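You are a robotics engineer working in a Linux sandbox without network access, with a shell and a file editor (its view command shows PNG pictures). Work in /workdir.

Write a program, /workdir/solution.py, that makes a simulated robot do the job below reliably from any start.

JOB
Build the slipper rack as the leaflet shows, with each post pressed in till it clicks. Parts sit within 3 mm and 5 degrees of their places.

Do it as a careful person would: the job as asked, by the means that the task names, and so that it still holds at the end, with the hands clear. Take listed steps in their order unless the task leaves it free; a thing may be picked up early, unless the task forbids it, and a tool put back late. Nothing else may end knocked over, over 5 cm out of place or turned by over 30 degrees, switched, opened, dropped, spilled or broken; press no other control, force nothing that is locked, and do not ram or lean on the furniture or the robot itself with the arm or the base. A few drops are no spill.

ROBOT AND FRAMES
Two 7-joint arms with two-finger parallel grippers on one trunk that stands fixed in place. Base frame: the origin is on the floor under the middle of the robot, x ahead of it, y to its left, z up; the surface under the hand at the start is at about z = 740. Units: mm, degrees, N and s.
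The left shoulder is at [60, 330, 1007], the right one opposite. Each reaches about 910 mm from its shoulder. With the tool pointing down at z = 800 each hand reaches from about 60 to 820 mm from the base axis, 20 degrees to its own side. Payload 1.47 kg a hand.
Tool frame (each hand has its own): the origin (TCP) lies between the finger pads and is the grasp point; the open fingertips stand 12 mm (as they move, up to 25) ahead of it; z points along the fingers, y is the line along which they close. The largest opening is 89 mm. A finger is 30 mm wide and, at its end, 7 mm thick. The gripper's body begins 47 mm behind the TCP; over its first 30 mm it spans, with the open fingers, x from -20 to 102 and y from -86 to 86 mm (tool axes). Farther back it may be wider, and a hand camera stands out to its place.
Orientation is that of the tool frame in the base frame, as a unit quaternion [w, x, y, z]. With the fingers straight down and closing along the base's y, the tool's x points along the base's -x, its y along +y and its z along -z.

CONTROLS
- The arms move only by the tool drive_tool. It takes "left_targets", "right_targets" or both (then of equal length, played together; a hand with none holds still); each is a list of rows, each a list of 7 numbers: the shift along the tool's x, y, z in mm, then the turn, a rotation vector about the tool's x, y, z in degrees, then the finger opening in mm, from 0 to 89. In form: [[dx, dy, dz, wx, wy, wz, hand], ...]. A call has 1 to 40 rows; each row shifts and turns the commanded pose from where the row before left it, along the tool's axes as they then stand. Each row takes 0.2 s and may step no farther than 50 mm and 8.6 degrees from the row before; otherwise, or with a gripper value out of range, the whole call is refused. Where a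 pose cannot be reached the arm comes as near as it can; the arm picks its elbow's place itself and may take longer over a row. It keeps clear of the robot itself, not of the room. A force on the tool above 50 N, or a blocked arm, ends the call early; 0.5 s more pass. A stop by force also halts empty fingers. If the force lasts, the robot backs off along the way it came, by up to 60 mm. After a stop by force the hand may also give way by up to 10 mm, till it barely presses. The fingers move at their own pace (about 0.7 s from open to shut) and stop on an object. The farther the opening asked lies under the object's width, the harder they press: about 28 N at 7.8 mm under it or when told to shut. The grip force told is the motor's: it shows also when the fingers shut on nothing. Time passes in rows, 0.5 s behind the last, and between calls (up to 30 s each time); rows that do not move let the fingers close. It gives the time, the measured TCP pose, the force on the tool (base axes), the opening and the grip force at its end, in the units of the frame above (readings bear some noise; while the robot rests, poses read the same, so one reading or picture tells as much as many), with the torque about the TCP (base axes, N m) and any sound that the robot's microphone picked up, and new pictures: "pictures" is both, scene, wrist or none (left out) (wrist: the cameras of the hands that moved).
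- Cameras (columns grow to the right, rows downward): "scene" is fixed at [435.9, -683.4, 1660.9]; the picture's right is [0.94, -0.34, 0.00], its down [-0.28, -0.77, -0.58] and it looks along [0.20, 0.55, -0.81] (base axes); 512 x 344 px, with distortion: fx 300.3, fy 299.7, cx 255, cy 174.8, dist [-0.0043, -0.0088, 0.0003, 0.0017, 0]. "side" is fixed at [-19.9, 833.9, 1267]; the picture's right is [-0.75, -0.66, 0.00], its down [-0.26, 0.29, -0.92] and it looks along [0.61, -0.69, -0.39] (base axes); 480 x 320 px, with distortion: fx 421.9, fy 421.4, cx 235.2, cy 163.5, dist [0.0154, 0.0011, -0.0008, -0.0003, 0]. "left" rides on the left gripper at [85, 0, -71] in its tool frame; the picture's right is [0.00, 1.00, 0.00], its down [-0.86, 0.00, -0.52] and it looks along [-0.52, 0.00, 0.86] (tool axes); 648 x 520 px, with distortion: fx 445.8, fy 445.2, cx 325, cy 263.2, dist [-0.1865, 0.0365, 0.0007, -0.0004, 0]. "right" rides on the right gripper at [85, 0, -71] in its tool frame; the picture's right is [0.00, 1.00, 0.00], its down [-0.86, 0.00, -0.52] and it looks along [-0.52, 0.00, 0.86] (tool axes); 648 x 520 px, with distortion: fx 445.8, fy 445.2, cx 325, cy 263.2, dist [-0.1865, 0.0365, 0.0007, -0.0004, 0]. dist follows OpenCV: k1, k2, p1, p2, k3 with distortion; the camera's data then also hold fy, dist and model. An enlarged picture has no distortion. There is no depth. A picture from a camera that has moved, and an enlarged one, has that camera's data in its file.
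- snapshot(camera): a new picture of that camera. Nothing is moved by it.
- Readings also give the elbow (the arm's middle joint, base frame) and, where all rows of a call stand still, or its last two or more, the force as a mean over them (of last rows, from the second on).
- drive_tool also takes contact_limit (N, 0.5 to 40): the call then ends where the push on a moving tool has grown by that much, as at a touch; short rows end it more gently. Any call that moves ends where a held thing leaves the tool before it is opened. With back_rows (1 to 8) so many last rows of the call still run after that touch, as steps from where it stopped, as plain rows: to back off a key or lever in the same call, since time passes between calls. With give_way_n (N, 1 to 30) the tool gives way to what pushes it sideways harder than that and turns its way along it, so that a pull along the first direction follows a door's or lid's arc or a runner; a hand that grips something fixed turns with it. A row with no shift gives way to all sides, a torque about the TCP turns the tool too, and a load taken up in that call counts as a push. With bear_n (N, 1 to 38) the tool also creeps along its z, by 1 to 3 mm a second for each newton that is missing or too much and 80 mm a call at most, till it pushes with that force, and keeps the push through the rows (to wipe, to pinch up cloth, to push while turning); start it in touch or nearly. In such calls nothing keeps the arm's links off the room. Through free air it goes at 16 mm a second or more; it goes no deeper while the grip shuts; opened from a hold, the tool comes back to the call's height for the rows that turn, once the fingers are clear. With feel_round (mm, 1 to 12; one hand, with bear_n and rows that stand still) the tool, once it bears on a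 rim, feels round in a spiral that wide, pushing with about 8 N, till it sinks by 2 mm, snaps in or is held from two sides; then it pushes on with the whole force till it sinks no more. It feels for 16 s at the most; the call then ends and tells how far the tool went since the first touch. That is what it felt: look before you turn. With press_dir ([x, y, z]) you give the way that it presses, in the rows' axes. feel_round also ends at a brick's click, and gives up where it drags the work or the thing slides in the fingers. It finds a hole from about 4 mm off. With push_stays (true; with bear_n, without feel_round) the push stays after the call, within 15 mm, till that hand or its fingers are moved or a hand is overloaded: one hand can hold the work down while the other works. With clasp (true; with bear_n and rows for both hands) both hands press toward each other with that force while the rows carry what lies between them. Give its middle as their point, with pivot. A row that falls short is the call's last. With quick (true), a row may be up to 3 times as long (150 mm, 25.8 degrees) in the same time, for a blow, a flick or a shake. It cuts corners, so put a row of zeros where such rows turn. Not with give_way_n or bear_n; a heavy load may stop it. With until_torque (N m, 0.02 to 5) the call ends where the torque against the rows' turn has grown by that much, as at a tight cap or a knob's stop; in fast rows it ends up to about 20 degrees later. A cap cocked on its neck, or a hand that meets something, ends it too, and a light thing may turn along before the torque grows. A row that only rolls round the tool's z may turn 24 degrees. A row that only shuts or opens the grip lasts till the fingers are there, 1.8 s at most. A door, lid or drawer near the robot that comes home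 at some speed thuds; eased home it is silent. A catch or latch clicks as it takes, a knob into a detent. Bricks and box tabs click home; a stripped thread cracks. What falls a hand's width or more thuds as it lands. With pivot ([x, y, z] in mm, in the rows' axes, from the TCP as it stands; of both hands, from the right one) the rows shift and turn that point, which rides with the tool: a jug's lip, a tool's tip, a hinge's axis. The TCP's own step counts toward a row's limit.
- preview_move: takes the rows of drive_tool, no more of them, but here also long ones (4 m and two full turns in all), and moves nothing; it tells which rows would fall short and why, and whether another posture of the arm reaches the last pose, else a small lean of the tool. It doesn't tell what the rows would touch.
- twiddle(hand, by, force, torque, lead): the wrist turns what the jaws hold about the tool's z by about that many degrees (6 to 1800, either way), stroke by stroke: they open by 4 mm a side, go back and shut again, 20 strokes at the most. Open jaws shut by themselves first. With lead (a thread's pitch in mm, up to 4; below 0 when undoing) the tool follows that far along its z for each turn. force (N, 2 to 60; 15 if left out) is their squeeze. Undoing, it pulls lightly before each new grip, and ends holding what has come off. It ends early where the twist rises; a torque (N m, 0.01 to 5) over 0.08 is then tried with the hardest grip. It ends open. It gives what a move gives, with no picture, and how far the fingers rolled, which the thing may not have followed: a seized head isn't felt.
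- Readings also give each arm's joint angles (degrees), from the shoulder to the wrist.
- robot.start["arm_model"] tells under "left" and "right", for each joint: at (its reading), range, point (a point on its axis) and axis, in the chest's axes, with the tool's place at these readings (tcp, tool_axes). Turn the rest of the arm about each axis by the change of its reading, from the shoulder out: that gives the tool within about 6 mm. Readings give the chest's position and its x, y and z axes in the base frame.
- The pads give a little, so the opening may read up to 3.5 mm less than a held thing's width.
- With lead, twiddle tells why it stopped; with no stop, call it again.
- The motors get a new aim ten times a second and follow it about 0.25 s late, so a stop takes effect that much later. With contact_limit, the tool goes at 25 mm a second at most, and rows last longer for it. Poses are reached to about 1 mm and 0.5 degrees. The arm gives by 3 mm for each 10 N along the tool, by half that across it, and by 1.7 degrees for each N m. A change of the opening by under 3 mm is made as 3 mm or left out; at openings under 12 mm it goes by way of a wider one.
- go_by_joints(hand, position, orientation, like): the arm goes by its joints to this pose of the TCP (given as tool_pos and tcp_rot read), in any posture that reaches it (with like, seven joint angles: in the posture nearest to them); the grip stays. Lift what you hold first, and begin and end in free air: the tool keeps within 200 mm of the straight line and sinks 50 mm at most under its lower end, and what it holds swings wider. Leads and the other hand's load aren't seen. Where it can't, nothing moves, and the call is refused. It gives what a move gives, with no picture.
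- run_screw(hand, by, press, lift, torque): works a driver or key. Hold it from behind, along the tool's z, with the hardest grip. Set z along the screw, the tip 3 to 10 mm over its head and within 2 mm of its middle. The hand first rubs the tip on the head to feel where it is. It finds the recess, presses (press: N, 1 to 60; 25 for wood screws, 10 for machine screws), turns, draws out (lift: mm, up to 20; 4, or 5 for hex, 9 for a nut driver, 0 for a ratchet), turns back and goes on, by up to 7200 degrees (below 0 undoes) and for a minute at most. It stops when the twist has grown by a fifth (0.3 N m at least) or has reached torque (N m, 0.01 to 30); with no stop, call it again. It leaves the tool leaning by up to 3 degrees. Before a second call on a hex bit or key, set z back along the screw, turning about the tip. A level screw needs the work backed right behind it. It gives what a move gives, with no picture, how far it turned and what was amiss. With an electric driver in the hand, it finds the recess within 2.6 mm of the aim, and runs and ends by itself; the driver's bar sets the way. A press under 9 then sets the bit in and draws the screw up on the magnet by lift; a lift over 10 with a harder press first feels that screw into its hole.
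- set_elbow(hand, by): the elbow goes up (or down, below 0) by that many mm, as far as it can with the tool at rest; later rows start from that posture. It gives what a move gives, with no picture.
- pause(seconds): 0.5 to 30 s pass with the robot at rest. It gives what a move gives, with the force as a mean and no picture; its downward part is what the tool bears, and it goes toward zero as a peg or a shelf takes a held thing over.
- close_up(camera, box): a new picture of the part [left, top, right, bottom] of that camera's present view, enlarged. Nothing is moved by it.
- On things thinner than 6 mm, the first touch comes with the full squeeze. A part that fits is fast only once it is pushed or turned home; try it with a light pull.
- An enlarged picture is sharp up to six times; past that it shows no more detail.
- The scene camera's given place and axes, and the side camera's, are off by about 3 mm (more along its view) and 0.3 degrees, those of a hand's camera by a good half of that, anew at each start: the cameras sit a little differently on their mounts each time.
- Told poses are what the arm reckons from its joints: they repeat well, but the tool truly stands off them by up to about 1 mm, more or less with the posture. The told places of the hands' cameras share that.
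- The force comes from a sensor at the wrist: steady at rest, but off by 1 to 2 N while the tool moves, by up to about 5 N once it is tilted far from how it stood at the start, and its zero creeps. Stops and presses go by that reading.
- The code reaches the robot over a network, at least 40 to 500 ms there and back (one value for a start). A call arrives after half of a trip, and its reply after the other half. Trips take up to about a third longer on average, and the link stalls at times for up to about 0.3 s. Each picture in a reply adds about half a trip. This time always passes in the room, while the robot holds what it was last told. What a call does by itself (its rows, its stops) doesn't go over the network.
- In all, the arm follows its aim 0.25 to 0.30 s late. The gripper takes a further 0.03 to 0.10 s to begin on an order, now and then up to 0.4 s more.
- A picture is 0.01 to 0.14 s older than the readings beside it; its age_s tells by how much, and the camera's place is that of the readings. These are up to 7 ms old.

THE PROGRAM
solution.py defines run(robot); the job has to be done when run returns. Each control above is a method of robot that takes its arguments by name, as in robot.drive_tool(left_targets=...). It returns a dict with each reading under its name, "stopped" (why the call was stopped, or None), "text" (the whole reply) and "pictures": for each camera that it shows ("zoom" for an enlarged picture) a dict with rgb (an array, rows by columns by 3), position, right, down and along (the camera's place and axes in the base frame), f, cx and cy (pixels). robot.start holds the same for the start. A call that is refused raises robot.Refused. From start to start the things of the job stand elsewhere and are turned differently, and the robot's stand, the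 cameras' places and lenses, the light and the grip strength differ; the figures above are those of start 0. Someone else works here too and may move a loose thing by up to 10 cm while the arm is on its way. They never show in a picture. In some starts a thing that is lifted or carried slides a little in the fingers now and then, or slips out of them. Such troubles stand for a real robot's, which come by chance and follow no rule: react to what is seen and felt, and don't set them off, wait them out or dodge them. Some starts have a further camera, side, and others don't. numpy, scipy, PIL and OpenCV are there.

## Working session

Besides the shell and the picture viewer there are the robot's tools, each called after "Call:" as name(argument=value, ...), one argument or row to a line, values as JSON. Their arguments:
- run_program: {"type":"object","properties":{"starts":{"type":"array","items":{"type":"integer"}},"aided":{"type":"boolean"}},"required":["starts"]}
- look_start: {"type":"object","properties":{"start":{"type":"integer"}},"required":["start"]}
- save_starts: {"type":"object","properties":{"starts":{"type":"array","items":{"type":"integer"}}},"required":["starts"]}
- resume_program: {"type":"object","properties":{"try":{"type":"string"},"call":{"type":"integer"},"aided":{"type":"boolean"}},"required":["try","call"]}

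Start 0 reads:
t: 0.0
left_tool_pos: [479.9, 630.1, 1040.4]
left_tcp_rot: [0.001, -0.001, 1.0, -0.001]
left_contact_force: [0.0, 0.0, 0.0]
left_torque: [0.0, 0.0, 0.0]
left_gripper_width: 88.9
left_grasp_force: 0.0
left_joint angles: [-12.5, 7.9, -25.0, 96.2, 3.5, 76.6, 142.0]
left_elbow: [139.9, 371.3, 1291.1]
right_tool_pos: [403.2, -227.7, 1088.4]
right_tcp_rot: [0.0, 0.0, 1.0, 0.001]
right_contact_force: [0.0, 0.0, 0.0]
right_torque: [0.0, 0.0, 0.0]
right_gripper_width: 88.9
right_grasp_force: 0.1
right_joint angles: [76.5, -35.7, -42.7, 118.5, -23.3, 89.3, -140.0]
right_elbow: [61.9, -473.9, 1267.0]
chest position: [-0.1, 0.1, 1006.8]
chest axes: [[1.0, 0.0004, 0.0], [-0.0004, 1.0, 0.0], [0.0, 0.0, 1.0]]
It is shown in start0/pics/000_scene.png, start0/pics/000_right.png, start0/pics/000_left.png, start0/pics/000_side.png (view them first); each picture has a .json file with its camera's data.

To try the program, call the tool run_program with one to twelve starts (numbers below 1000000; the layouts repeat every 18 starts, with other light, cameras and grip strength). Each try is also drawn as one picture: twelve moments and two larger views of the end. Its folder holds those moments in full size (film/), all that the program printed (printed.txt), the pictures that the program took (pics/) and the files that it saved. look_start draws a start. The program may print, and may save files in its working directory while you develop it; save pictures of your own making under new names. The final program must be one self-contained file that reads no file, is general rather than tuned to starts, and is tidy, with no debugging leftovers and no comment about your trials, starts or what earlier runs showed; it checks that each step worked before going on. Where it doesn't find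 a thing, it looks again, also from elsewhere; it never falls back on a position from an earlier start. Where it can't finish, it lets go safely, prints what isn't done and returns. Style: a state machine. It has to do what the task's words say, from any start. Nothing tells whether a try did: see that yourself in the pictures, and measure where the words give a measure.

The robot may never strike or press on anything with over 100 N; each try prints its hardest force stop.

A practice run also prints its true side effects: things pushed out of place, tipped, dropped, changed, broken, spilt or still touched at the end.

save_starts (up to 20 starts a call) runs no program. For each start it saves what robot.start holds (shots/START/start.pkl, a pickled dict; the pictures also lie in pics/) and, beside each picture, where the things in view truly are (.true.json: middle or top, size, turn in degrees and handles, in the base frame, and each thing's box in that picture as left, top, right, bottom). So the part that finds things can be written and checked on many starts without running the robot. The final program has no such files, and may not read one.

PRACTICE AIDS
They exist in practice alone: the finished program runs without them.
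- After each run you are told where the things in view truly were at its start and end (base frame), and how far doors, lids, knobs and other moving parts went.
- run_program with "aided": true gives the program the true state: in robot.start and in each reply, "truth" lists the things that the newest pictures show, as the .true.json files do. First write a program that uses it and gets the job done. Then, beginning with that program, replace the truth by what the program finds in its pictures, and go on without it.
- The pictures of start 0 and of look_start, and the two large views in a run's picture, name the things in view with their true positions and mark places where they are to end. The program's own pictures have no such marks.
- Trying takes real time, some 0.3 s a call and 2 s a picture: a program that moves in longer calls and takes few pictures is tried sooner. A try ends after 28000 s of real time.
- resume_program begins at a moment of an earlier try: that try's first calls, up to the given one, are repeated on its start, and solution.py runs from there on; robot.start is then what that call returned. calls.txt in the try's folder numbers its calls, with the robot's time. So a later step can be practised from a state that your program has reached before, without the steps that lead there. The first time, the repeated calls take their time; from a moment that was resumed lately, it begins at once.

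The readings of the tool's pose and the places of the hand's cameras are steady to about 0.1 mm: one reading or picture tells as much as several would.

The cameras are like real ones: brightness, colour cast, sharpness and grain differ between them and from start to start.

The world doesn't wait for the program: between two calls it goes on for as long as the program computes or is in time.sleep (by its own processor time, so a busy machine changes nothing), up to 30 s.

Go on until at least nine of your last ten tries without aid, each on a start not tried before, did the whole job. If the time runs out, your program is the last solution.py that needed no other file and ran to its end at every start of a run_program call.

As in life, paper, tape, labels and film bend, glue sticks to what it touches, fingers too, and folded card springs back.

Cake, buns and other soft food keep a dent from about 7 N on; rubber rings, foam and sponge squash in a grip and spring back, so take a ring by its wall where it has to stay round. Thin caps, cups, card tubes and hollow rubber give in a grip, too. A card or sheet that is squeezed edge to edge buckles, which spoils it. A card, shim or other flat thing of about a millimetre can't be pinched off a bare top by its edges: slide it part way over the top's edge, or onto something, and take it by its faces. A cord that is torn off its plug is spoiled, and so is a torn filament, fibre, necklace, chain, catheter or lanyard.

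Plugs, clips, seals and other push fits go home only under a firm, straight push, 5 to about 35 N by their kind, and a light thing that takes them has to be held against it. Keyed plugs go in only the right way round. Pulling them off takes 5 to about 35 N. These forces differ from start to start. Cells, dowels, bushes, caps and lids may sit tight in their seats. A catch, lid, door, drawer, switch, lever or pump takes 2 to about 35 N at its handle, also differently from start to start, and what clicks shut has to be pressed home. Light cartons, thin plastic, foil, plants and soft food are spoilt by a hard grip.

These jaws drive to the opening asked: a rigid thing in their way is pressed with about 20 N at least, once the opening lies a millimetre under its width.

```bash
cd /workdir; ls -laR . | head -50; cat start0/pics/*.json; nproc; free -g; python3 -c "import cv2, scipy, numpy; print(cv2.__version__, scipy.__version__, numpy.__version__)"
```

```text
.:
total 16
drwxr-xr-x  4 agent agent 4096 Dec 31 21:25 .
drwxr-xr-x 22 root  root  4096 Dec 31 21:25 ..
drwxr-xr-x  2 agent agent 4096 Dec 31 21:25 pics
drwxr-xr-x  3 agent agent 4096 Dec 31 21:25 start0

./pics:
total 8
drwxr-xr-x 2 agent agent 4096 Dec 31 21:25 .
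drwxr-xr-x 4 agent agent 4096 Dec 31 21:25 ..

./start0:
total 12
drwxr-xr-x 3 agent agent 4096 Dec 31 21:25 .
drwxr-xr-x 4 agent agent 4096 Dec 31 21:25 ..
drwxr-xr-x 2 agent agent 4096 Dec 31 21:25 pics

./start0/pics:
total 1356
drwxr-xr-x 2 agent agent   4096 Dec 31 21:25 .
drwxr-xr-x 3 agent agent   4096 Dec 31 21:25 ..
-rw-r--r-- 1 agent agent    273 Jan  1  1970 000_left.json
-rw-r--r-- 1 agent agent 367158 Jan  1  1970 000_left.png
-rw-r--r-- 1 agent agent    273 Jan  1  1970 000_right.json
-rw-r--r-- 1 agent agent 497152 Jan  1  1970 000_right.png
-rw-r--r-- 1 agent agent    273 Jan  1  1970 000_scene.json
-rw-r--r-- 1 agent agent 273497 Jan  1  1970 000_scene.png
-rw-r--r-- 1 agent agent    275 Jan  1  1970 000_side.json
-rw-r--r-- 1 agent agent 219844 Jan  1  1970 000_side.png
{"position": [394.1, 630.3, 1110.5], "right": [-0.0019, 1.0, -0.0019], "down": [0.8548, 0.0027, 0.519], "along": [0.5191, -0.0007, -0.8548], "f": 445.8, "cx": 325.0, "cy": 263.2, "fy": 445.2, "dist": [-0.1865, 0.0365, 0.0007, -0.0004, 0], "model": "radial", "age_s": 0.044}{"position": [318.2, -228.1, 1159.6], "right": [-0.0002, 1.0, 0.0002], "down": [0.8557, 0.0001, 0.5175], "along": [0.5175, 0.0002, -0.8557], "f": 445.8, "cx": 325.0, "cy": 263.2, "fy": 445.2, "dist": [-0.1865, 0.0365, 0.0007, -0.0004, 0], "model": "radial", "age_s": 0.037}{"position": [435.9, -683.4, 1660.9], "right": [0.9399, -0.3414, 0.0], "down": [-0.2781, -0.7657, -0.58], "along": [0.198, 0.5451, -0.8146], "f": 300.3, "cx": 255.0, "cy": 174.8, "fy": 299.7, "dist": [-0.0043, -0.0088, 0.0003, 0.0017, 0], "model": "radial", "age_s": 0.113}{"position": [-19.9, 833.9, 1267.0], "right": [-0.7475, -0.6643, 0.0], "down": [-0.261, 0.2937, -0.9196], "along": [0.6108, -0.6874, -0.3929], "f": 421.9, "cx": 235.2, "cy": 163.5, "fy":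 421.4, "dist": [0.0154, 0.0011, -0.0008, -0.0003, 0], "model": "radial", "age_s": 0.056}2
               total        used        free      shared  buff/cache   available
Mem:               3           0           3           0           0           3
Swap:              0           0           0
4.12.0 1.16.1 2.3.5
```

View /workdir/start0/pics/000_scene.png

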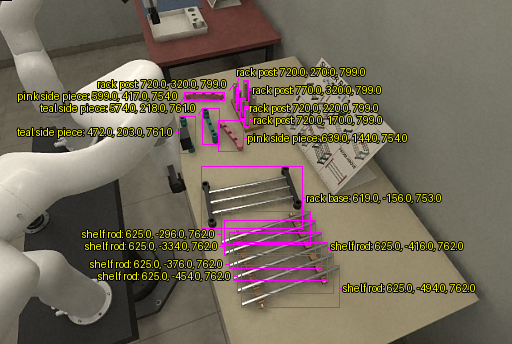

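View /workdir/start0/pics/000_right.png

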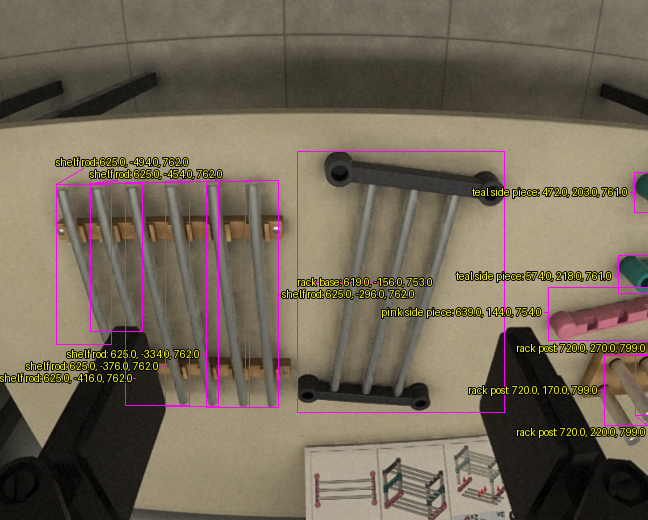

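View /workdir/start0/pics/000_left.png

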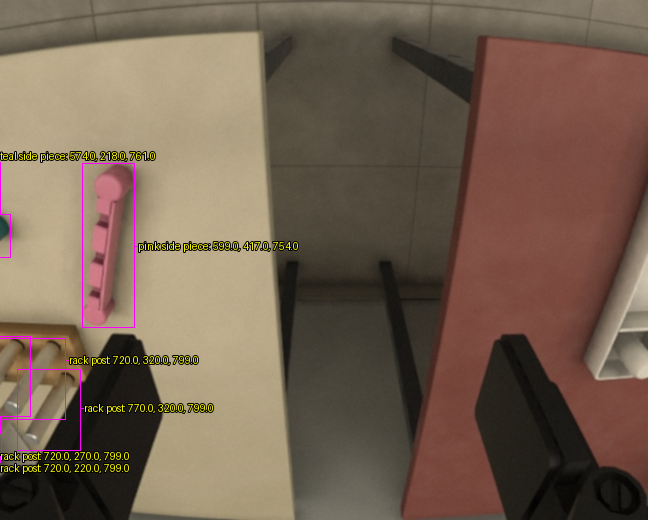

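View /workdir/start0/pics/000_side.png

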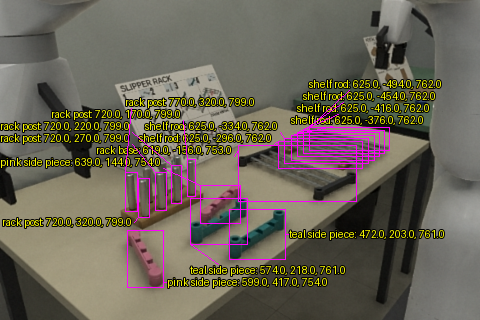

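Call:
save_starts(
  starts=[0,1,2,3,4,5,6,7,8,9,10,11,12,13,14,15,16,17],
)

```text
shots/0: start.pkl, pics/000_scene.true.json, pics/000_right.true.json, pics/000_left.true.json, pics/000_side.true.json
shots/1: start.pkl, pics/000_scene.true.json, pics/000_right.true.json, pics/000_left.true.json, pics/000_side.true.json
shots/2: start.pkl, pics/000_scene.true.json, pics/000_right.true.json, pics/000_left.true.json, pics/000_side.true.json
shots/3: start.pkl, pics/000_scene.true.json, pics/000_right.true.json, pics/000_left.true.json, pics/000_side.true.json
shots/4: start.pkl, pics/000_scene.true.json, pics/000_right.true.json, pics/000_left.true.json, pics/000_side.true.json
shots/5: start.pkl, pics/000_scene.true.json, pics/000_right.true.json, pics/000_left.true.json, pics/000_side.true.json
shots/6: start.pkl, pics/000_scene.true.json, pics/000_right.true.json, pics/000_left.true.json, pics/000_side.true.json
shots/7: start.pkl, pics/000_scene.true.json, pics/000_right.true.json, pics/000_left.true.json, pics/000_side.true.json
shots/8: start.pkl, pics/000_scene.true.json, pics/000_right.true.json, pics/000_left.true.json, pics/000_side.true.json
shots/9: start.pkl, pics/000_scene.true.json, pics/000_right.true.json, pics/000_left.true.json, pics/000_side.true.json
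shots/10: start.pkl, pics/000_scene.true.json, pics/000_right.true.json, pics/000_left.true.json, pics/000_side.true.json
shots/11: start.pkl, pics/000_scene.true.json, pics/000_right.true.json, pics/000_left.true.json, pics/000_side.true.json
shots/12: start.pkl, pics/000_scene.true.json, pics/000_right.true.json, pics/000_left.true.json, pics/000_side.true.json
shots/13: start.pkl, pics/000_scene.true.json, pics/000_right.true.json, pics/000_left.true.json, pics/000_side.true.json
shots/14: start.pkl, pics/000_scene.true.json, pics/000_right.true.json, pics/000_left.true.json, pics/000_side.true.json
shots/15: start.pkl, pics/000_scene.true.json, pics/000_right.true.json, pics/000_left.true.json, pics/000_side.true.json
shots/16: start.pkl, pics/000_scene.true.json, pics/000_right.true.json, pics/000_left.true.json, pics/000_side.true.json
shots/17: start.pkl, pics/000_scene.true.json, pics/000_right.true.json, pics/000_left.true.json, pics/000_side.true.json
```

```bash
cd /workdir; ls -R shots/0; cat shots/0/pics/000_scene.true.json; echo; python3 -c "
import pickle
d=pickle.load(open('shots/0/start.pkl','rb'))
for k,v in d.items():
    if k=='pictures':
        for c,p in v.items(): print(c,{a:(b if a!='rgb' else b.shape) for a,b in p.items()})
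    else: print(k,':',v)
"
```

```text
shots/0:
pics
start.pkl

shots/0/pics:
000_left.json
000_left.png
000_left.true.json
000_right.json
000_right.png
000_right.true.json
000_scene.json
000_scene.png
000_scene.true.json
000_side.json
000_side.png
000_side.true.json
{"time_s": 0.0, "things": [{"name": "rack base", "centre": [619.0, -156.0, 753.0], "size": [329.0, 179.0, 26.0], "yaw": 173.0, "tilt": 0, "foot_top_z": [740.0, 766.0], "box": [201, 166, 302, 228]}, {"name": "teal side piece", "centre": [472.0, 203.0, 761.0], "size": [27.0, 177.0, 42.0], "yaw": 179.0, "tilt": 0, "foot_top_z": [740.0, 782.0], "box": [179, 116, 195, 153]}, {"name": "teal side piece", "centre": [574.0, 218.0, 761.0], "size": [27.0, 177.0, 42.0], "yaw": 0.0, "tilt": 0, "foot_top_z": [740.0, 782.0], "box": [202, 108, 219, 144]}, {"name": "shelf rod", "centre": [625.0, -296.0, 762.0], "size": [13.0, 13.0, 308.0], "yaw": 90.0, "tilt": 90, "foot_top_z": [755.0, 770.0], "box": [221, 211, 310, 244]}, {"name": "shelf rod", "centre": [625.0, -334.0, 762.0], "size": [13.0, 13.0, 308.0], "yaw": 90.0, "tilt": 90, "foot_top_z": [755.0, 770.0], "box": [224, 220, 315, 255]}, {"name": "shelf rod", "centre": [625.0, -376.0, 762.0], "size": [13.0, 13.0, 308.0], "yaw": 90.0, "tilt": 90, "foot_top_z": [755.0, 770.0], "box": [229, 232, 321, 268]}, {"name": "pink side piece", "centre": [599.0, 417.0, 754.0], "size": [27.0, 177.0, 28.0], "yaw": -111.0, "tilt": 0, "foot_top_z": [740.0, 768.0], "box": [184, 92, 224, 100]}, {"name": "pink side piece", "centre": [639.0, 144.0, 754.0], "size": [27.0, 177.0, 28.0], "yaw": -167.0, "tilt": 0, "foot_top_z": [740.0, 768.0], "box": [218, 120, 243, 151]}, {"name": "shelf rod", "centre": [625.0, -416.0, 762.0], "size": [13.0, 13.0, 308.0], "yaw": 90.0, "tilt": 90, "foot_top_z": [755.0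, 770.0], "box": [233, 242, 327, 280]}, {"name": "shelf rod", "centre": [625.0, -454.0, 762.0], "size": [13.0, 13.0, 308.0], "yaw": 90.0, "tilt": 90, "foot_top_z": [755.0, 770.0], "box": [237, 253, 333, 293]}, {"name": "shelf rod", "centre": [625.0, -494.0, 762.0], "size": [13.0, 13.0, 308.0], "yaw": 90.0, "tilt": 90, "foot_top_z": [755.0, 770.0], "box": [241, 265, 339, 307]}, {"name": "rack post", "centre": [720.0, 320.0, 799.0], "size": [19.0, 19.0, 112.0], "yaw": -90.0, "tilt": 0, "foot_top_z": [743.0, 855.0], "box": [233, 83, 238, 103]}, {"name": "rack post", "centre": [720.0, 270.0, 799.0], "size": [19.0, 19.0, 112.0], "yaw": -90.0, "tilt": 0, "foot_top_z": [743.0, 855.0], "box": [236, 90, 241, 111]}, {"name": "rack post", "centre": [720.0, 220.0, 799.0], "size": [19.0, 19.0, 112.0], "yaw": -90.0, "tilt": 0, "foot_top_z": [743.0, 855.0], "box": [240, 98, 245, 118]}, {"name": "rack post", "centre": [720.0, 170.0, 799.0], "size": [19.0, 19.0, 112.0], "yaw": -90.0, "tilt": 0, "foot_top_z": [743.0, 855.0], "box": [244, 106, 249, 126]}, {"name": "rack post", "centre": [770.0, 320.0, 799.0], "size": [19.0, 19.0, 112.0], "yaw": -90.0, "tilt": 0, "foot_top_z": [743.0, 855.0], "box": [243, 80, 248, 101]}]}
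stopped : None
text : t: 0.0
left_tool_pos: [479.9, 630.1, 1040.4]
left_tcp_rot: [0.001, -0.001, 1.0, -0.001]
left_contact_force: [0.0, 0.0, 0.0]
left_torque: [0.0, 0.0, 0.0]
left_gripper_width: 88.9
left_grasp_force: 0.0
left_joint angles: [-12.5, 7.9, -25.0, 96.2, 3.5, 76.6, 142.0]
left_elbow: [139.9, 371.3, 1291.1]
right_tool_pos: [403.2, -227.7, 1088.4]
right_tcp_rot: [0.0, 0.0, 1.0, 0.001]
right_contact_force: [0.0, 0.0, 0.0]
right_torque: [0.0, 0.0, 0.0]
right_gripper_width: 88.9
right_grasp_force: 0.1
right_joint angles: [76.5, -35.7, -42.7, 118.5, -23.3, 89.3, -140.0]
right_elbow: [61.9, -473.9, 1267.0]
chest position: [-0.1, 0.1, 1006.8]
chest axes: [[1.0, 0.0004, 0.0], [-0.0004, 1.0, 0.0], [0.0, 0.0, 1.0]]
t : 0.0
left_tool_pos : [479.9, 630.1, 1040.4]
left_tcp_rot : [0.001, -0.001, 1.0, -0.001]
left_contact_force : [0.0, 0.0, 0.0]
left_torque : [0.0, 0.0, 0.0]
left_gripper_width : 88.9
left_grasp_force : 0.0
left_joint angles : [-12.5, 7.9, -25.0, 96.2, 3.5, 76.6, 142.0]
left_elbow : [139.9, 371.3, 1291.1]
right_tool_pos : [403.2, -227.7, 1088.4]
right_tcp_rot : [0.0, 0.0, 1.0, 0.001]
right_contact_force : [0.0, 0.0, 0.0]
right_torque : [0.0, 0.0, 0.0]
right_gripper_width : 88.9
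right_grasp_force : 0.1
right_joint angles : [76.5, -35.7, -42.7, 118.5, -23.3, 89.3, -140.0]
right_elbow : [61.9, -473.9, 1267.0]
chest position : [-0.1, 0.1, 1006.8]
chest axes : [[1.0, 0.0004, 0.0], [-0.0004, 1.0, 0.0], [0.0, 0.0, 1.0]]
scene {'position': array([ 435.9, -683.4, 1660.9]), 'right': array([ 0.9399, -0.3414,  0.    ]), 'down': array([-0.2781, -0.7657, -0.58  ]), 'along': array([ 0.198 ,  0.5451, -0.8146]), 'f': 300.3, 'cx': 255.0, 'cy': 174.8, 'fy': 299.7, 'dist': array([-0.0043, -0.0088,  0.0003,  0.0017,  0.    ]), 'model': 'radial', 'age_s': 0.113, 'rgb': (344, 512, 3)}
right {'position': array([ 318.2, -228.1, 1159.6]), 'right': array([-2.e-04,  1.e+00,  2.e-04]), 'down': array([8.557e-01, 1.000e-04, 5.175e-01]), 'along': array([ 5.175e-01,  2.000e-04, -8.557e-01]), 'f': 445.8, 'cx': 325.0, 'cy': 263.2, 'fy': 445.2, 'dist': array([-0.1865,  0.0365,  0.0007, -0.0004,  0.    ]), 'model': 'radial', 'age_s': 0.037, 'rgb': (520, 648, 3)}
left {'position': array([ 394.1,  630.3, 1110.5]), 'right': array([-0.0019,  1.    , -0.0019]), 'down': array([0.8548, 0.0027, 0.519 ]), 'along': array([ 5.191e-01, -7.000e-04, -8.548e-01]), 'f': 445.8, 'cx': 325.0, 'cy': 263.2, 'fy': 445.2, 'dist': array([-0.1865,  0.0365,  0.0007, -0.0004,  0.    ]), 'model': 'radial', 'age_s': 0.044, 'rgb': (520, 648, 3)}
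side {'position': array([ -19.9,  833.9, 1267. ]), 'right': array([-0.7475, -0.6643,  0.    ]), 'down': array([-0.261 ,  0.2937, -0.9196]), 'along': array([ 0.6108, -0.6874, -0.3929]), 'f': 421.9, 'cx': 235.2, 'cy': 163.5, 'fy': 421.4, 'dist': array([ 0.0154,  0.0011, -0.0008, -0.0003,  0.    ]), 'model': 'radial', 'age_s': 0.056, 'rgb': (320, 480, 3)}
arm_model : {'left': {'at': [-12.45, 7.87, -25.02, 96.21, 3.53, 76.6, 141.99], 'range': [[-175.0, 175.0], [-116.0, 118.0], [-175.0, 175.0], [-3.0, 181.0], [-175.0, 175.0], [-95.0, 178.0], [-175.0, 175.0]], 'point': [[60.0, 330.0, 0.0], [60.0, 330.0, 0.0], [99.2, 338.7, 290.2], [140.4, 370.5, 283.7], [419.8, 583.3, 280.0], [419.8, 583.3, 280.0], [479.8, 630.1, 183.1]], 'axis': [[0.0, 0.0, -1.0], [-0.2156, 0.9765, 0.0], [-0.1337, -0.0295, -0.9906], [-0.6044, 0.7945, 0.0579], [-0.7662, -0.5997, 0.2306], [-0.6167, 0.7872, -0.002], [-0.0022, 0.0009, 1.0]], 'slides': [False, False, False, False, False, False, False], 'tcp': [480.1, 629.9, 33.3], 'tool_axes': [[-1.0, -0.0011, -0.0022], [-0.0011, 1.0, -0.0009], [0.0022, -0.0009, -1.0]]}, 'right': {'at': [76.55, -35.71, -42.66, 118.54, -23.27, 89.34, -139.96], 'range': [[-175.0, 175.0], [-116.0, 118.0], [-175.0, 175.0], [-3.0, 181.0], [-175.0, 175.0], [-95.0, 178.0], [-175.0, 175.0]], 'point': [[60.0, -330.0, 0.0], [60.0, -330.0, 0.0], [20.2, -496.3, 237.9], [62.1, -474.1, 260.4], [344.7, -276.9, 327.9], [344.7, -276.9, 327.9], [403.0, -228.0, 231.0]], 'axis': [[0.0, 0.0, 1.0], [-0.9726, 0.2327, 0.0], [-0.1358, -0.5677, 0.8119], [-0.5872, 0.7062, 0.3956], [0.7659, 0.6429, -0.0107], [-0.6429, 0.7659, 0.0006], [0.0003, 0.001, -1.0]], 'slides': [False, False, False, False, False, False, False], 'tcp': [403.0, -227.8, 81.2], 'tool_axes': [[-1.0, 0.0006, -0.0003], [0.0006, 1.0, 0.001],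 [0.0003, 0.001, -1.0]]}}
```

```bash
cd /workdir; cat > summ.py <<'E'
import json,pickle,glob,sys
for s in map(int,sys.argv[1:]):
    d=pickle.load(open(f'shots/{s}/start.pkl','rb'))
    print('==',s,'L',d['left_tool_pos'],d['left_tcp_rot'],'R',d['right_tool_pos'],d['right_tcp_rot'],d['chest position'],d['chest axes'][0],list(d['pictures']), d['pictures']['scene']['position'])
    seen={}
    for f in glob.glob(f'shots/{s}/pics/*.true.json'):
        for t in json.load(open(f))['things']:
            seen[(t['name'],tuple(t['centre']))]=t
    for k in sorted(seen):
        t=seen[k]; print('  ',t['name'],t['centre'],t['size'],t['yaw'],t['tilt'],t['foot_top_z'],{a:b for a,b in t.items() if a not in('name','centre','size','yaw','tilt','foot_top_z','box')} or '')
E
python3 summ.py 0 1 2 3 4 5
```

```text
== 0 L [479.9, 630.1, 1040.4] [0.001, -0.001, 1.0, -0.001] R [403.2, -227.7, 1088.4] [0.0, 0.0, 1.0, 0.001] [-0.1, 0.1, 1006.8] [1.0, 0.0004, 0.0] ['scene', 'right', 'left', 'side'] [ 435.9 -683.4 1660.9]
   pink side piece [599.0, 417.0, 754.0] [27.0, 177.0, 28.0] -111.0 0 [740.0, 768.0] 
   pink side piece [639.0, 144.0, 754.0] [27.0, 177.0, 28.0] -167.0 0 [740.0, 768.0] 
   rack base [619.0, -156.0, 753.0] [329.0, 179.0, 26.0] 173.0 0 [740.0, 766.0] 
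   rack post [720.0, 170.0, 799.0] [19.0, 19.0, 112.0] -90.0 0 [743.0, 855.0] 
   rack post [720.0, 220.0, 799.0] [19.0, 19.0, 112.0] -90.0 0 [743.0, 855.0] 
   rack post [720.0, 270.0, 799.0] [19.0, 19.0, 112.0] -90.0 0 [743.0, 855.0] 
   rack post [720.0, 320.0, 799.0] [19.0, 19.0, 112.0] -90.0 0 [743.0, 855.0] 
   rack post [770.0, 320.0, 799.0] [19.0, 19.0, 112.0] -90.0 0 [743.0, 855.0] 
   shelf rod [625.0, -494.0, 762.0] [13.0, 13.0, 308.0] 90.0 90 [755.0, 770.0] 
   shelf rod [625.0, -454.0, 762.0] [13.0, 13.0, 308.0] 90.0 90 [755.0, 770.0] 
   shelf rod [625.0, -416.0, 762.0] [13.0, 13.0, 308.0] 90.0 90 [755.0, 770.0] 
   shelf rod [625.0, -376.0, 762.0] [13.0, 13.0, 308.0] 90.0 90 [755.0, 770.0] 
   shelf rod [625.0, -334.0, 762.0] [13.0, 13.0, 308.0] 90.0 90 [755.0, 770.0] 
   shelf rod [625.0, -296.0, 762.0] [13.0, 13.0, 308.0] 90.0 90 [755.0, 770.0] 
   teal side piece [472.0, 203.0, 761.0] [27.0, 177.0, 42.0] 179.0 0 [740.0, 782.0] 
   teal side piece [574.0, 218.0, 761.0] [27.0, 177.0, 42.0] 0.0 0 [740.0, 782.0] 
== 1 L [451.3, 274.0, 1089.9] [0.0, -0.001, 1.0, 0.0] R [437.6, -151.5, 1005.0] [0.0, 0.001, 1.0, 0.0] [0.0, -0.0, 1007.0] [1.0, 0.0004, 0.0] ['scene', 'right', 'left', 'side'] [ 257.9  775.  1466.6]
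   pink side piece [548.0, 333.0, 754.0] [27.0, 177.0, 28.0] 40.0 0 [740.0, 768.0] 
   pink side piece [774.0, 475.0, 754.0] [27.0, 177.0, 28.0] -98.0 0 [740.0, 768.0] 
   rack base [600.0, 58.0, 753.0] [329.0, 179.0, 26.0] -96.0 0 [740.0, 766.0] 
   rack post [670.0, 270.0, 799.0] [19.0, 19.0, 112.0] -90.0 0 [743.0, 855.0] 
   rack post [670.0, 320.0, 799.0] [19.0, 19.0, 112.0] -90.0 0 [743.0, 855.0] 
   rack post [670.0, 370.0, 799.0] [19.0, 19.0, 112.0] -90.0 0 [743.0, 855.0] 
   rack post [670.0, 420.0, 799.0] [19.0, 19.0, 112.0] -90.0 0 [743.0, 855.0] 
   rack post [720.0, 420.0, 799.0] [19.0, 19.0, 112.0] -90.0 0 [743.0, 855.0] 
   shelf rod [575.0, -394.0, 762.0] [13.0, 13.0, 308.0] 90.0 90 [755.0, 770.0] 
   shelf rod [575.0, -354.0, 762.0] [13.0, 13.0, 308.0] 90.0 90 [755.0, 770.0] 
   shelf rod [575.0, -316.0, 762.0] [13.0, 13.0, 308.0] 90.0 90 [755.0, 770.0] 
   shelf rod [575.0, -276.0, 762.0] [13.0, 13.0, 308.0] 90.0 90 [755.0, 770.0] 
   shelf rod [575.0, -234.0, 762.0] [13.0, 13.0, 308.0] 90.0 90 [755.0, 770.0] 
   shelf rod [575.0, -196.0, 762.0] [13.0, 13.0, 308.0] 90.0 90 [755.0, 770.0] 
   teal side piece [405.0, 366.0, 761.0] [27.0, 177.0, 42.0] -7.0 0 [740.0, 782.0] 
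   teal side piece [438.0, 96.0, 761.0] [27.0, 177.0, 42.0] 164.0 0 [740.0, 782.0] 
== 2 L [475.0, 414.5, 1095.0] [0.0, -0.001, 1.0, 0.0] R [460.6, -48.3, 1025.2] [0.0, 0.0, 1.0, 0.0] [-0.1, 0.1, 1006.9] [1.0, 0.0004, 0.0] ['scene', 'right', 'left', 'side'] [  50.8 -524.3 1932.8]
   pink side piece [418.0, 476.0, 754.0] [27.0, 177.0, 28.0] 15.0 0 [740.0, 768.0] 
   pink side piece [613.0, 425.0, 754.0] [27.0, 177.0, 28.0] 167.0 0 [740.0, 768.0] 
   rack base [635.0, 129.0, 753.0] [329.0, 179.0, 26.0] -107.0 0 [740.0, 766.0] 
   rack post [670.0, 370.0, 799.0] [19.0, 19.0, 112.0] -90.0 0 [743.0, 855.0] 
   rack post [670.0, 420.0, 799.0] [19.0, 19.0, 112.0] -90.0 0 [743.0, 855.0] 
   rack post [670.0, 470.0, 799.0] [19.0, 19.0, 112.0] -90.0 0 [743.0, 855.0] 
   rack post [670.0, 520.0, 799.0] [19.0, 19.0, 112.0] -90.0 0 [743.0, 855.0] 
   rack post [720.0, 520.0, 799.0] [19.0, 19.0, 112.0] -90.0 0 [743.0, 855.0] 
   shelf rod [575.0, -294.0, 762.0] [13.0, 13.0, 308.0] 90.0 90 [755.0, 770.0] 
   shelf rod [575.0, -254.0, 762.0] [13.0, 13.0, 308.0] 90.0 90 [755.0, 770.0] 
   shelf rod [575.0, -216.0, 762.0] [13.0, 13.0, 308.0] 90.0 90 [755.0, 770.0] 
   shelf rod [575.0, -176.0, 762.0] [13.0, 13.0, 308.0] 90.0 90 [755.0, 770.0] 
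   shelf rod [575.0, -134.0, 762.0] [13.0, 13.0, 308.0] 90.0 90 [755.0, 770.0] 
   shelf rod [575.0, -96.0, 762.0] [13.0, 13.0, 308.0] 90.0 90 [755.0, 770.0] 
   teal side piece [507.0, 434.0, 761.0] [27.0, 177.0, 42.0] -12.0 0 [740.0, 782.0] 
   teal side piece [606.0, 621.0, 761.0] [27.0, 177.0, 42.0] 67.0 0 [740.0, 782.0] 
== 3 L [418.0, 323.5, 1033.3] [0.0, 0.0, 1.0, 0.001] R [454.7, -86.6, 1027.6] [0.0, 0.0, 1.0, 0.0] [-0.0, -0.1, 1007.0] [1.0, 0.0004, 0.0] ['scene', 'right', 'left', 'side'] [ 506.8  727.6 1689.6]
   pink side piece [592.0, 465.0, 754.0] [27.0, 177.0, 28.0] 4.0 0 [740.0, 768.0] 
   pink side piece [655.0, 522.0, 754.0] [27.0, 177.0, 28.0] 173.0 0 [740.0, 768.0] 
   rack base [603.0, 104.0, 753.0] [329.0, 179.0, 26.0] -163.0 0 [740.0, 766.0] 
   rack post [720.0, 370.0, 799.0] [19.0, 19.0, 112.0] -90.0 0 [743.0, 855.0] 
   rack post [720.0, 420.0, 799.0] [19.0, 19.0, 112.0] -90.0 0 [743.0, 855.0] 
   rack post [720.0, 470.0, 799.0] [19.0, 19.0, 112.0] -90.0 0 [743.0, 855.0] 
   rack post [720.0, 520.0, 799.0] [19.0, 19.0, 112.0] -90.0 0 [743.0, 855.0] 
   rack post [770.0, 520.0, 799.0] [19.0, 19.0, 112.0] -90.0 0 [743.0, 855.0] 
   shelf rod [625.0, -294.0, 762.0] [13.0, 13.0, 308.0] 90.0 90 [755.0, 770.0] 
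   shelf rod [625.0, -254.0, 762.0] [13.0, 13.0, 308.0] 90.0 90 [755.0, 770.0] 
   shelf rod [625.0, -216.0, 762.0] [13.0, 13.0, 308.0] 90.0 90 [755.0, 770.0] 
   shelf rod [625.0, -176.0, 762.0] [13.0, 13.0, 308.0] 90.0 90 [755.0, 770.0] 
   shelf rod [625.0, -134.0, 762.0] [13.0, 13.0, 308.0] 90.0 90 [755.0, 770.0] 
   shelf rod [625.0, -96.0, 762.0] [13.0, 13.0, 308.0] 90.0 90 [755.0, 770.0] 
   teal side piece [527.0, 491.0, 761.0] [27.0, 177.0, 42.0] -170.0 0 [740.0, 782.0] 
   teal side piece [618.0, 294.0, 761.0] [27.0, 177.0, 42.0] 85.0 0 [740.0, 782.0] 
== 4 L [329.5, 626.3, 1045.5] [0.0, 0.001, 1.0, 0.0] R [449.1, -112.5, 1003.8] [0.001, 0.0, 1.0, -0.002] [0.0, 0.0, 1007.0] [1.0, 0.0, 0.0] ['scene', 'right', 'left', 'side'] [ 680.1  919.2 1559.8]
   pink side piece [609.0, 362.0, 754.0] [27.0, 177.0, 28.0] -9.0 0 [740.0, 768.0] 
   pink side piece [727.0, 542.0, 754.0] [27.0, 177.0, 28.0] -108.0 0 [740.0, 768.0] 
   rack base [574.0, 60.0, 753.0] [329.0, 179.0, 26.0] -28.0 0 [740.0, 766.0] 
   rack post [670.0, 270.0, 799.0] [19.0, 19.0, 112.0] -90.0 0 [743.0, 855.0] 
   rack post [670.0, 320.0, 799.0] [19.0, 19.0, 112.0] -90.0 0 [743.0, 855.0] 
   rack post [670.0, 370.0, 799.0] [19.0, 19.0, 112.0] -90.0 0 [743.0, 855.0] 
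   rack post [670.0, 420.0, 799.0] [19.0, 19.0, 112.0] -90.0 0 [743.0, 855.0] 
   rack post [720.0, 420.0, 799.0] [19.0, 19.0, 112.0] -90.0 0 [743.0, 855.0] 
   shelf rod [575.0, -394.0, 762.0] [13.0, 13.0, 308.0] 90.0 90 [755.0, 770.0] 
   shelf rod [575.0, -354.0, 762.0] [13.0, 13.0, 308.0] 90.0 90 [755.0, 770.0] 
   shelf rod [575.0, -316.0, 762.0] [13.0, 13.0, 308.0] 90.0 90 [755.0, 770.0] 
   shelf rod [575.0, -276.0, 762.0] [13.0, 13.0, 308.0] 90.0 90 [755.0, 770.0] 
   shelf rod [575.0, -234.0, 762.0] [13.0, 13.0, 308.0] 90.0 90 [755.0, 770.0] 
   shelf rod [575.0, -196.0, 762.0] [13.0, 13.0, 308.0] 90.0 90 [755.0, 770.0] 
   teal side piece [426.0, 357.0, 761.0] [27.0, 177.0, 42.0] -4.0 0 [740.0, 782.0] 
   teal side piece [523.0, 342.0, 761.0] [27.0, 177.0, 42.0] -18.0 0 [740.0, 782.0] 
== 5 L [339.5, 616.6, 1062.1] [0.0, 0.0, 1.0, 0.0] R [566.8, -270.9, 995.1] [0.001, -0.001, 1.0, 0.0] [0.1, 0.2, 1006.9] [1.0, 0.0004, 0.0] ['scene', 'right', 'left', 'side'] [ 423.9 1115.9 1873.8]
   pink side piece [637.0, 203.0, 754.0] [27.0, 177.0, 28.0] -89.0 0 [740.0, 768.0] 
   pink side piece [740.0, 500.0, 754.0] [27.0, 177.0, 28.0] 102.0 0 [740.0, 768.0] 
   rack base [656.0, 1.0, 753.0] [329.0, 179.0, 26.0] -95.0 0 [740.0, 766.0] 
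   rack post [720.0, 270.0, 799.0] [19.0, 19.0, 112.0] -90.0 0 [743.0, 855.0] 
   rack post [720.0, 320.0, 799.0] [19.0, 19.0, 112.0] -90.0 0 [743.0, 855.0] 
   rack post [720.0, 370.0, 799.0] [19.0, 19.0, 112.0] -90.0 0 [743.0, 855.0] 
   rack post [720.0, 420.0, 799.0] [19.0, 19.0, 112.0] -90.0 0 [743.0, 855.0] 
   rack post [770.0, 420.0, 799.0] [19.0, 19.0, 112.0] -90.0 0 [743.0, 855.0] 
   shelf rod [625.0, -394.0, 762.0] [13.0, 13.0, 308.0] 90.0 90 [755.0, 770.0] 
   shelf rod [625.0, -354.0, 762.0] [13.0, 13.0, 308.0] 90.0 90 [755.0, 770.0] 
   shelf rod [625.0, -316.0, 762.0] [13.0, 13.0, 308.0] 90.0 90 [755.0, 770.0] 
   shelf rod [625.0, -276.0, 762.0] [13.0, 13.0, 308.0] 90.0 90 [755.0, 770.0] 
   shelf rod [625.0, -234.0, 762.0] [13.0, 13.0, 308.0] 90.0 90 [755.0, 770.0] 
   shelf rod [625.0, -196.0, 762.0] [13.0, 13.0, 308.0] 90.0 90 [755.0, 770.0] 
   teal side piece [465.0, 366.0, 761.0] [27.0, 177.0, 42.0] 5.0 0 [740.0, 782.0] 
   teal side piece [529.0, 484.0, 761.0] [27.0, 177.0, 42.0] 1.0 0 [740.0, 782.0] 
```

```bash
cd /workdir; mkdir -p v; python3 -c "
import cv2,numpy as np
ims=[cv2.imread(f'shots/{s}/pics/000_scene.png') for s in range(18)]
print([i.shape for i in ims])
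ims=[cv2.resize(i,(512,344)) for i in ims]
for k in range(2):
  g=np.vstack([np.hstack(ims[k*9+r*3:k*9+r*3+3]) for r in range(3)])
  cv2.imwrite(f'v/scenes{k}.png',g)
"
```

```text
[(344, 512, 3), (344, 512, 3), (344, 512, 3), (344, 512, 3), (344, 512, 3), (344, 512, 3), (344, 512, 3), (344, 512, 3), (344, 512, 3), (344, 512, 3), (344, 512, 3), (344, 512, 3), (344, 512, 3), (344, 512, 3), (344, 512, 3), (344, 512, 3), (344, 512, 3), (344, 512, 3)]
```

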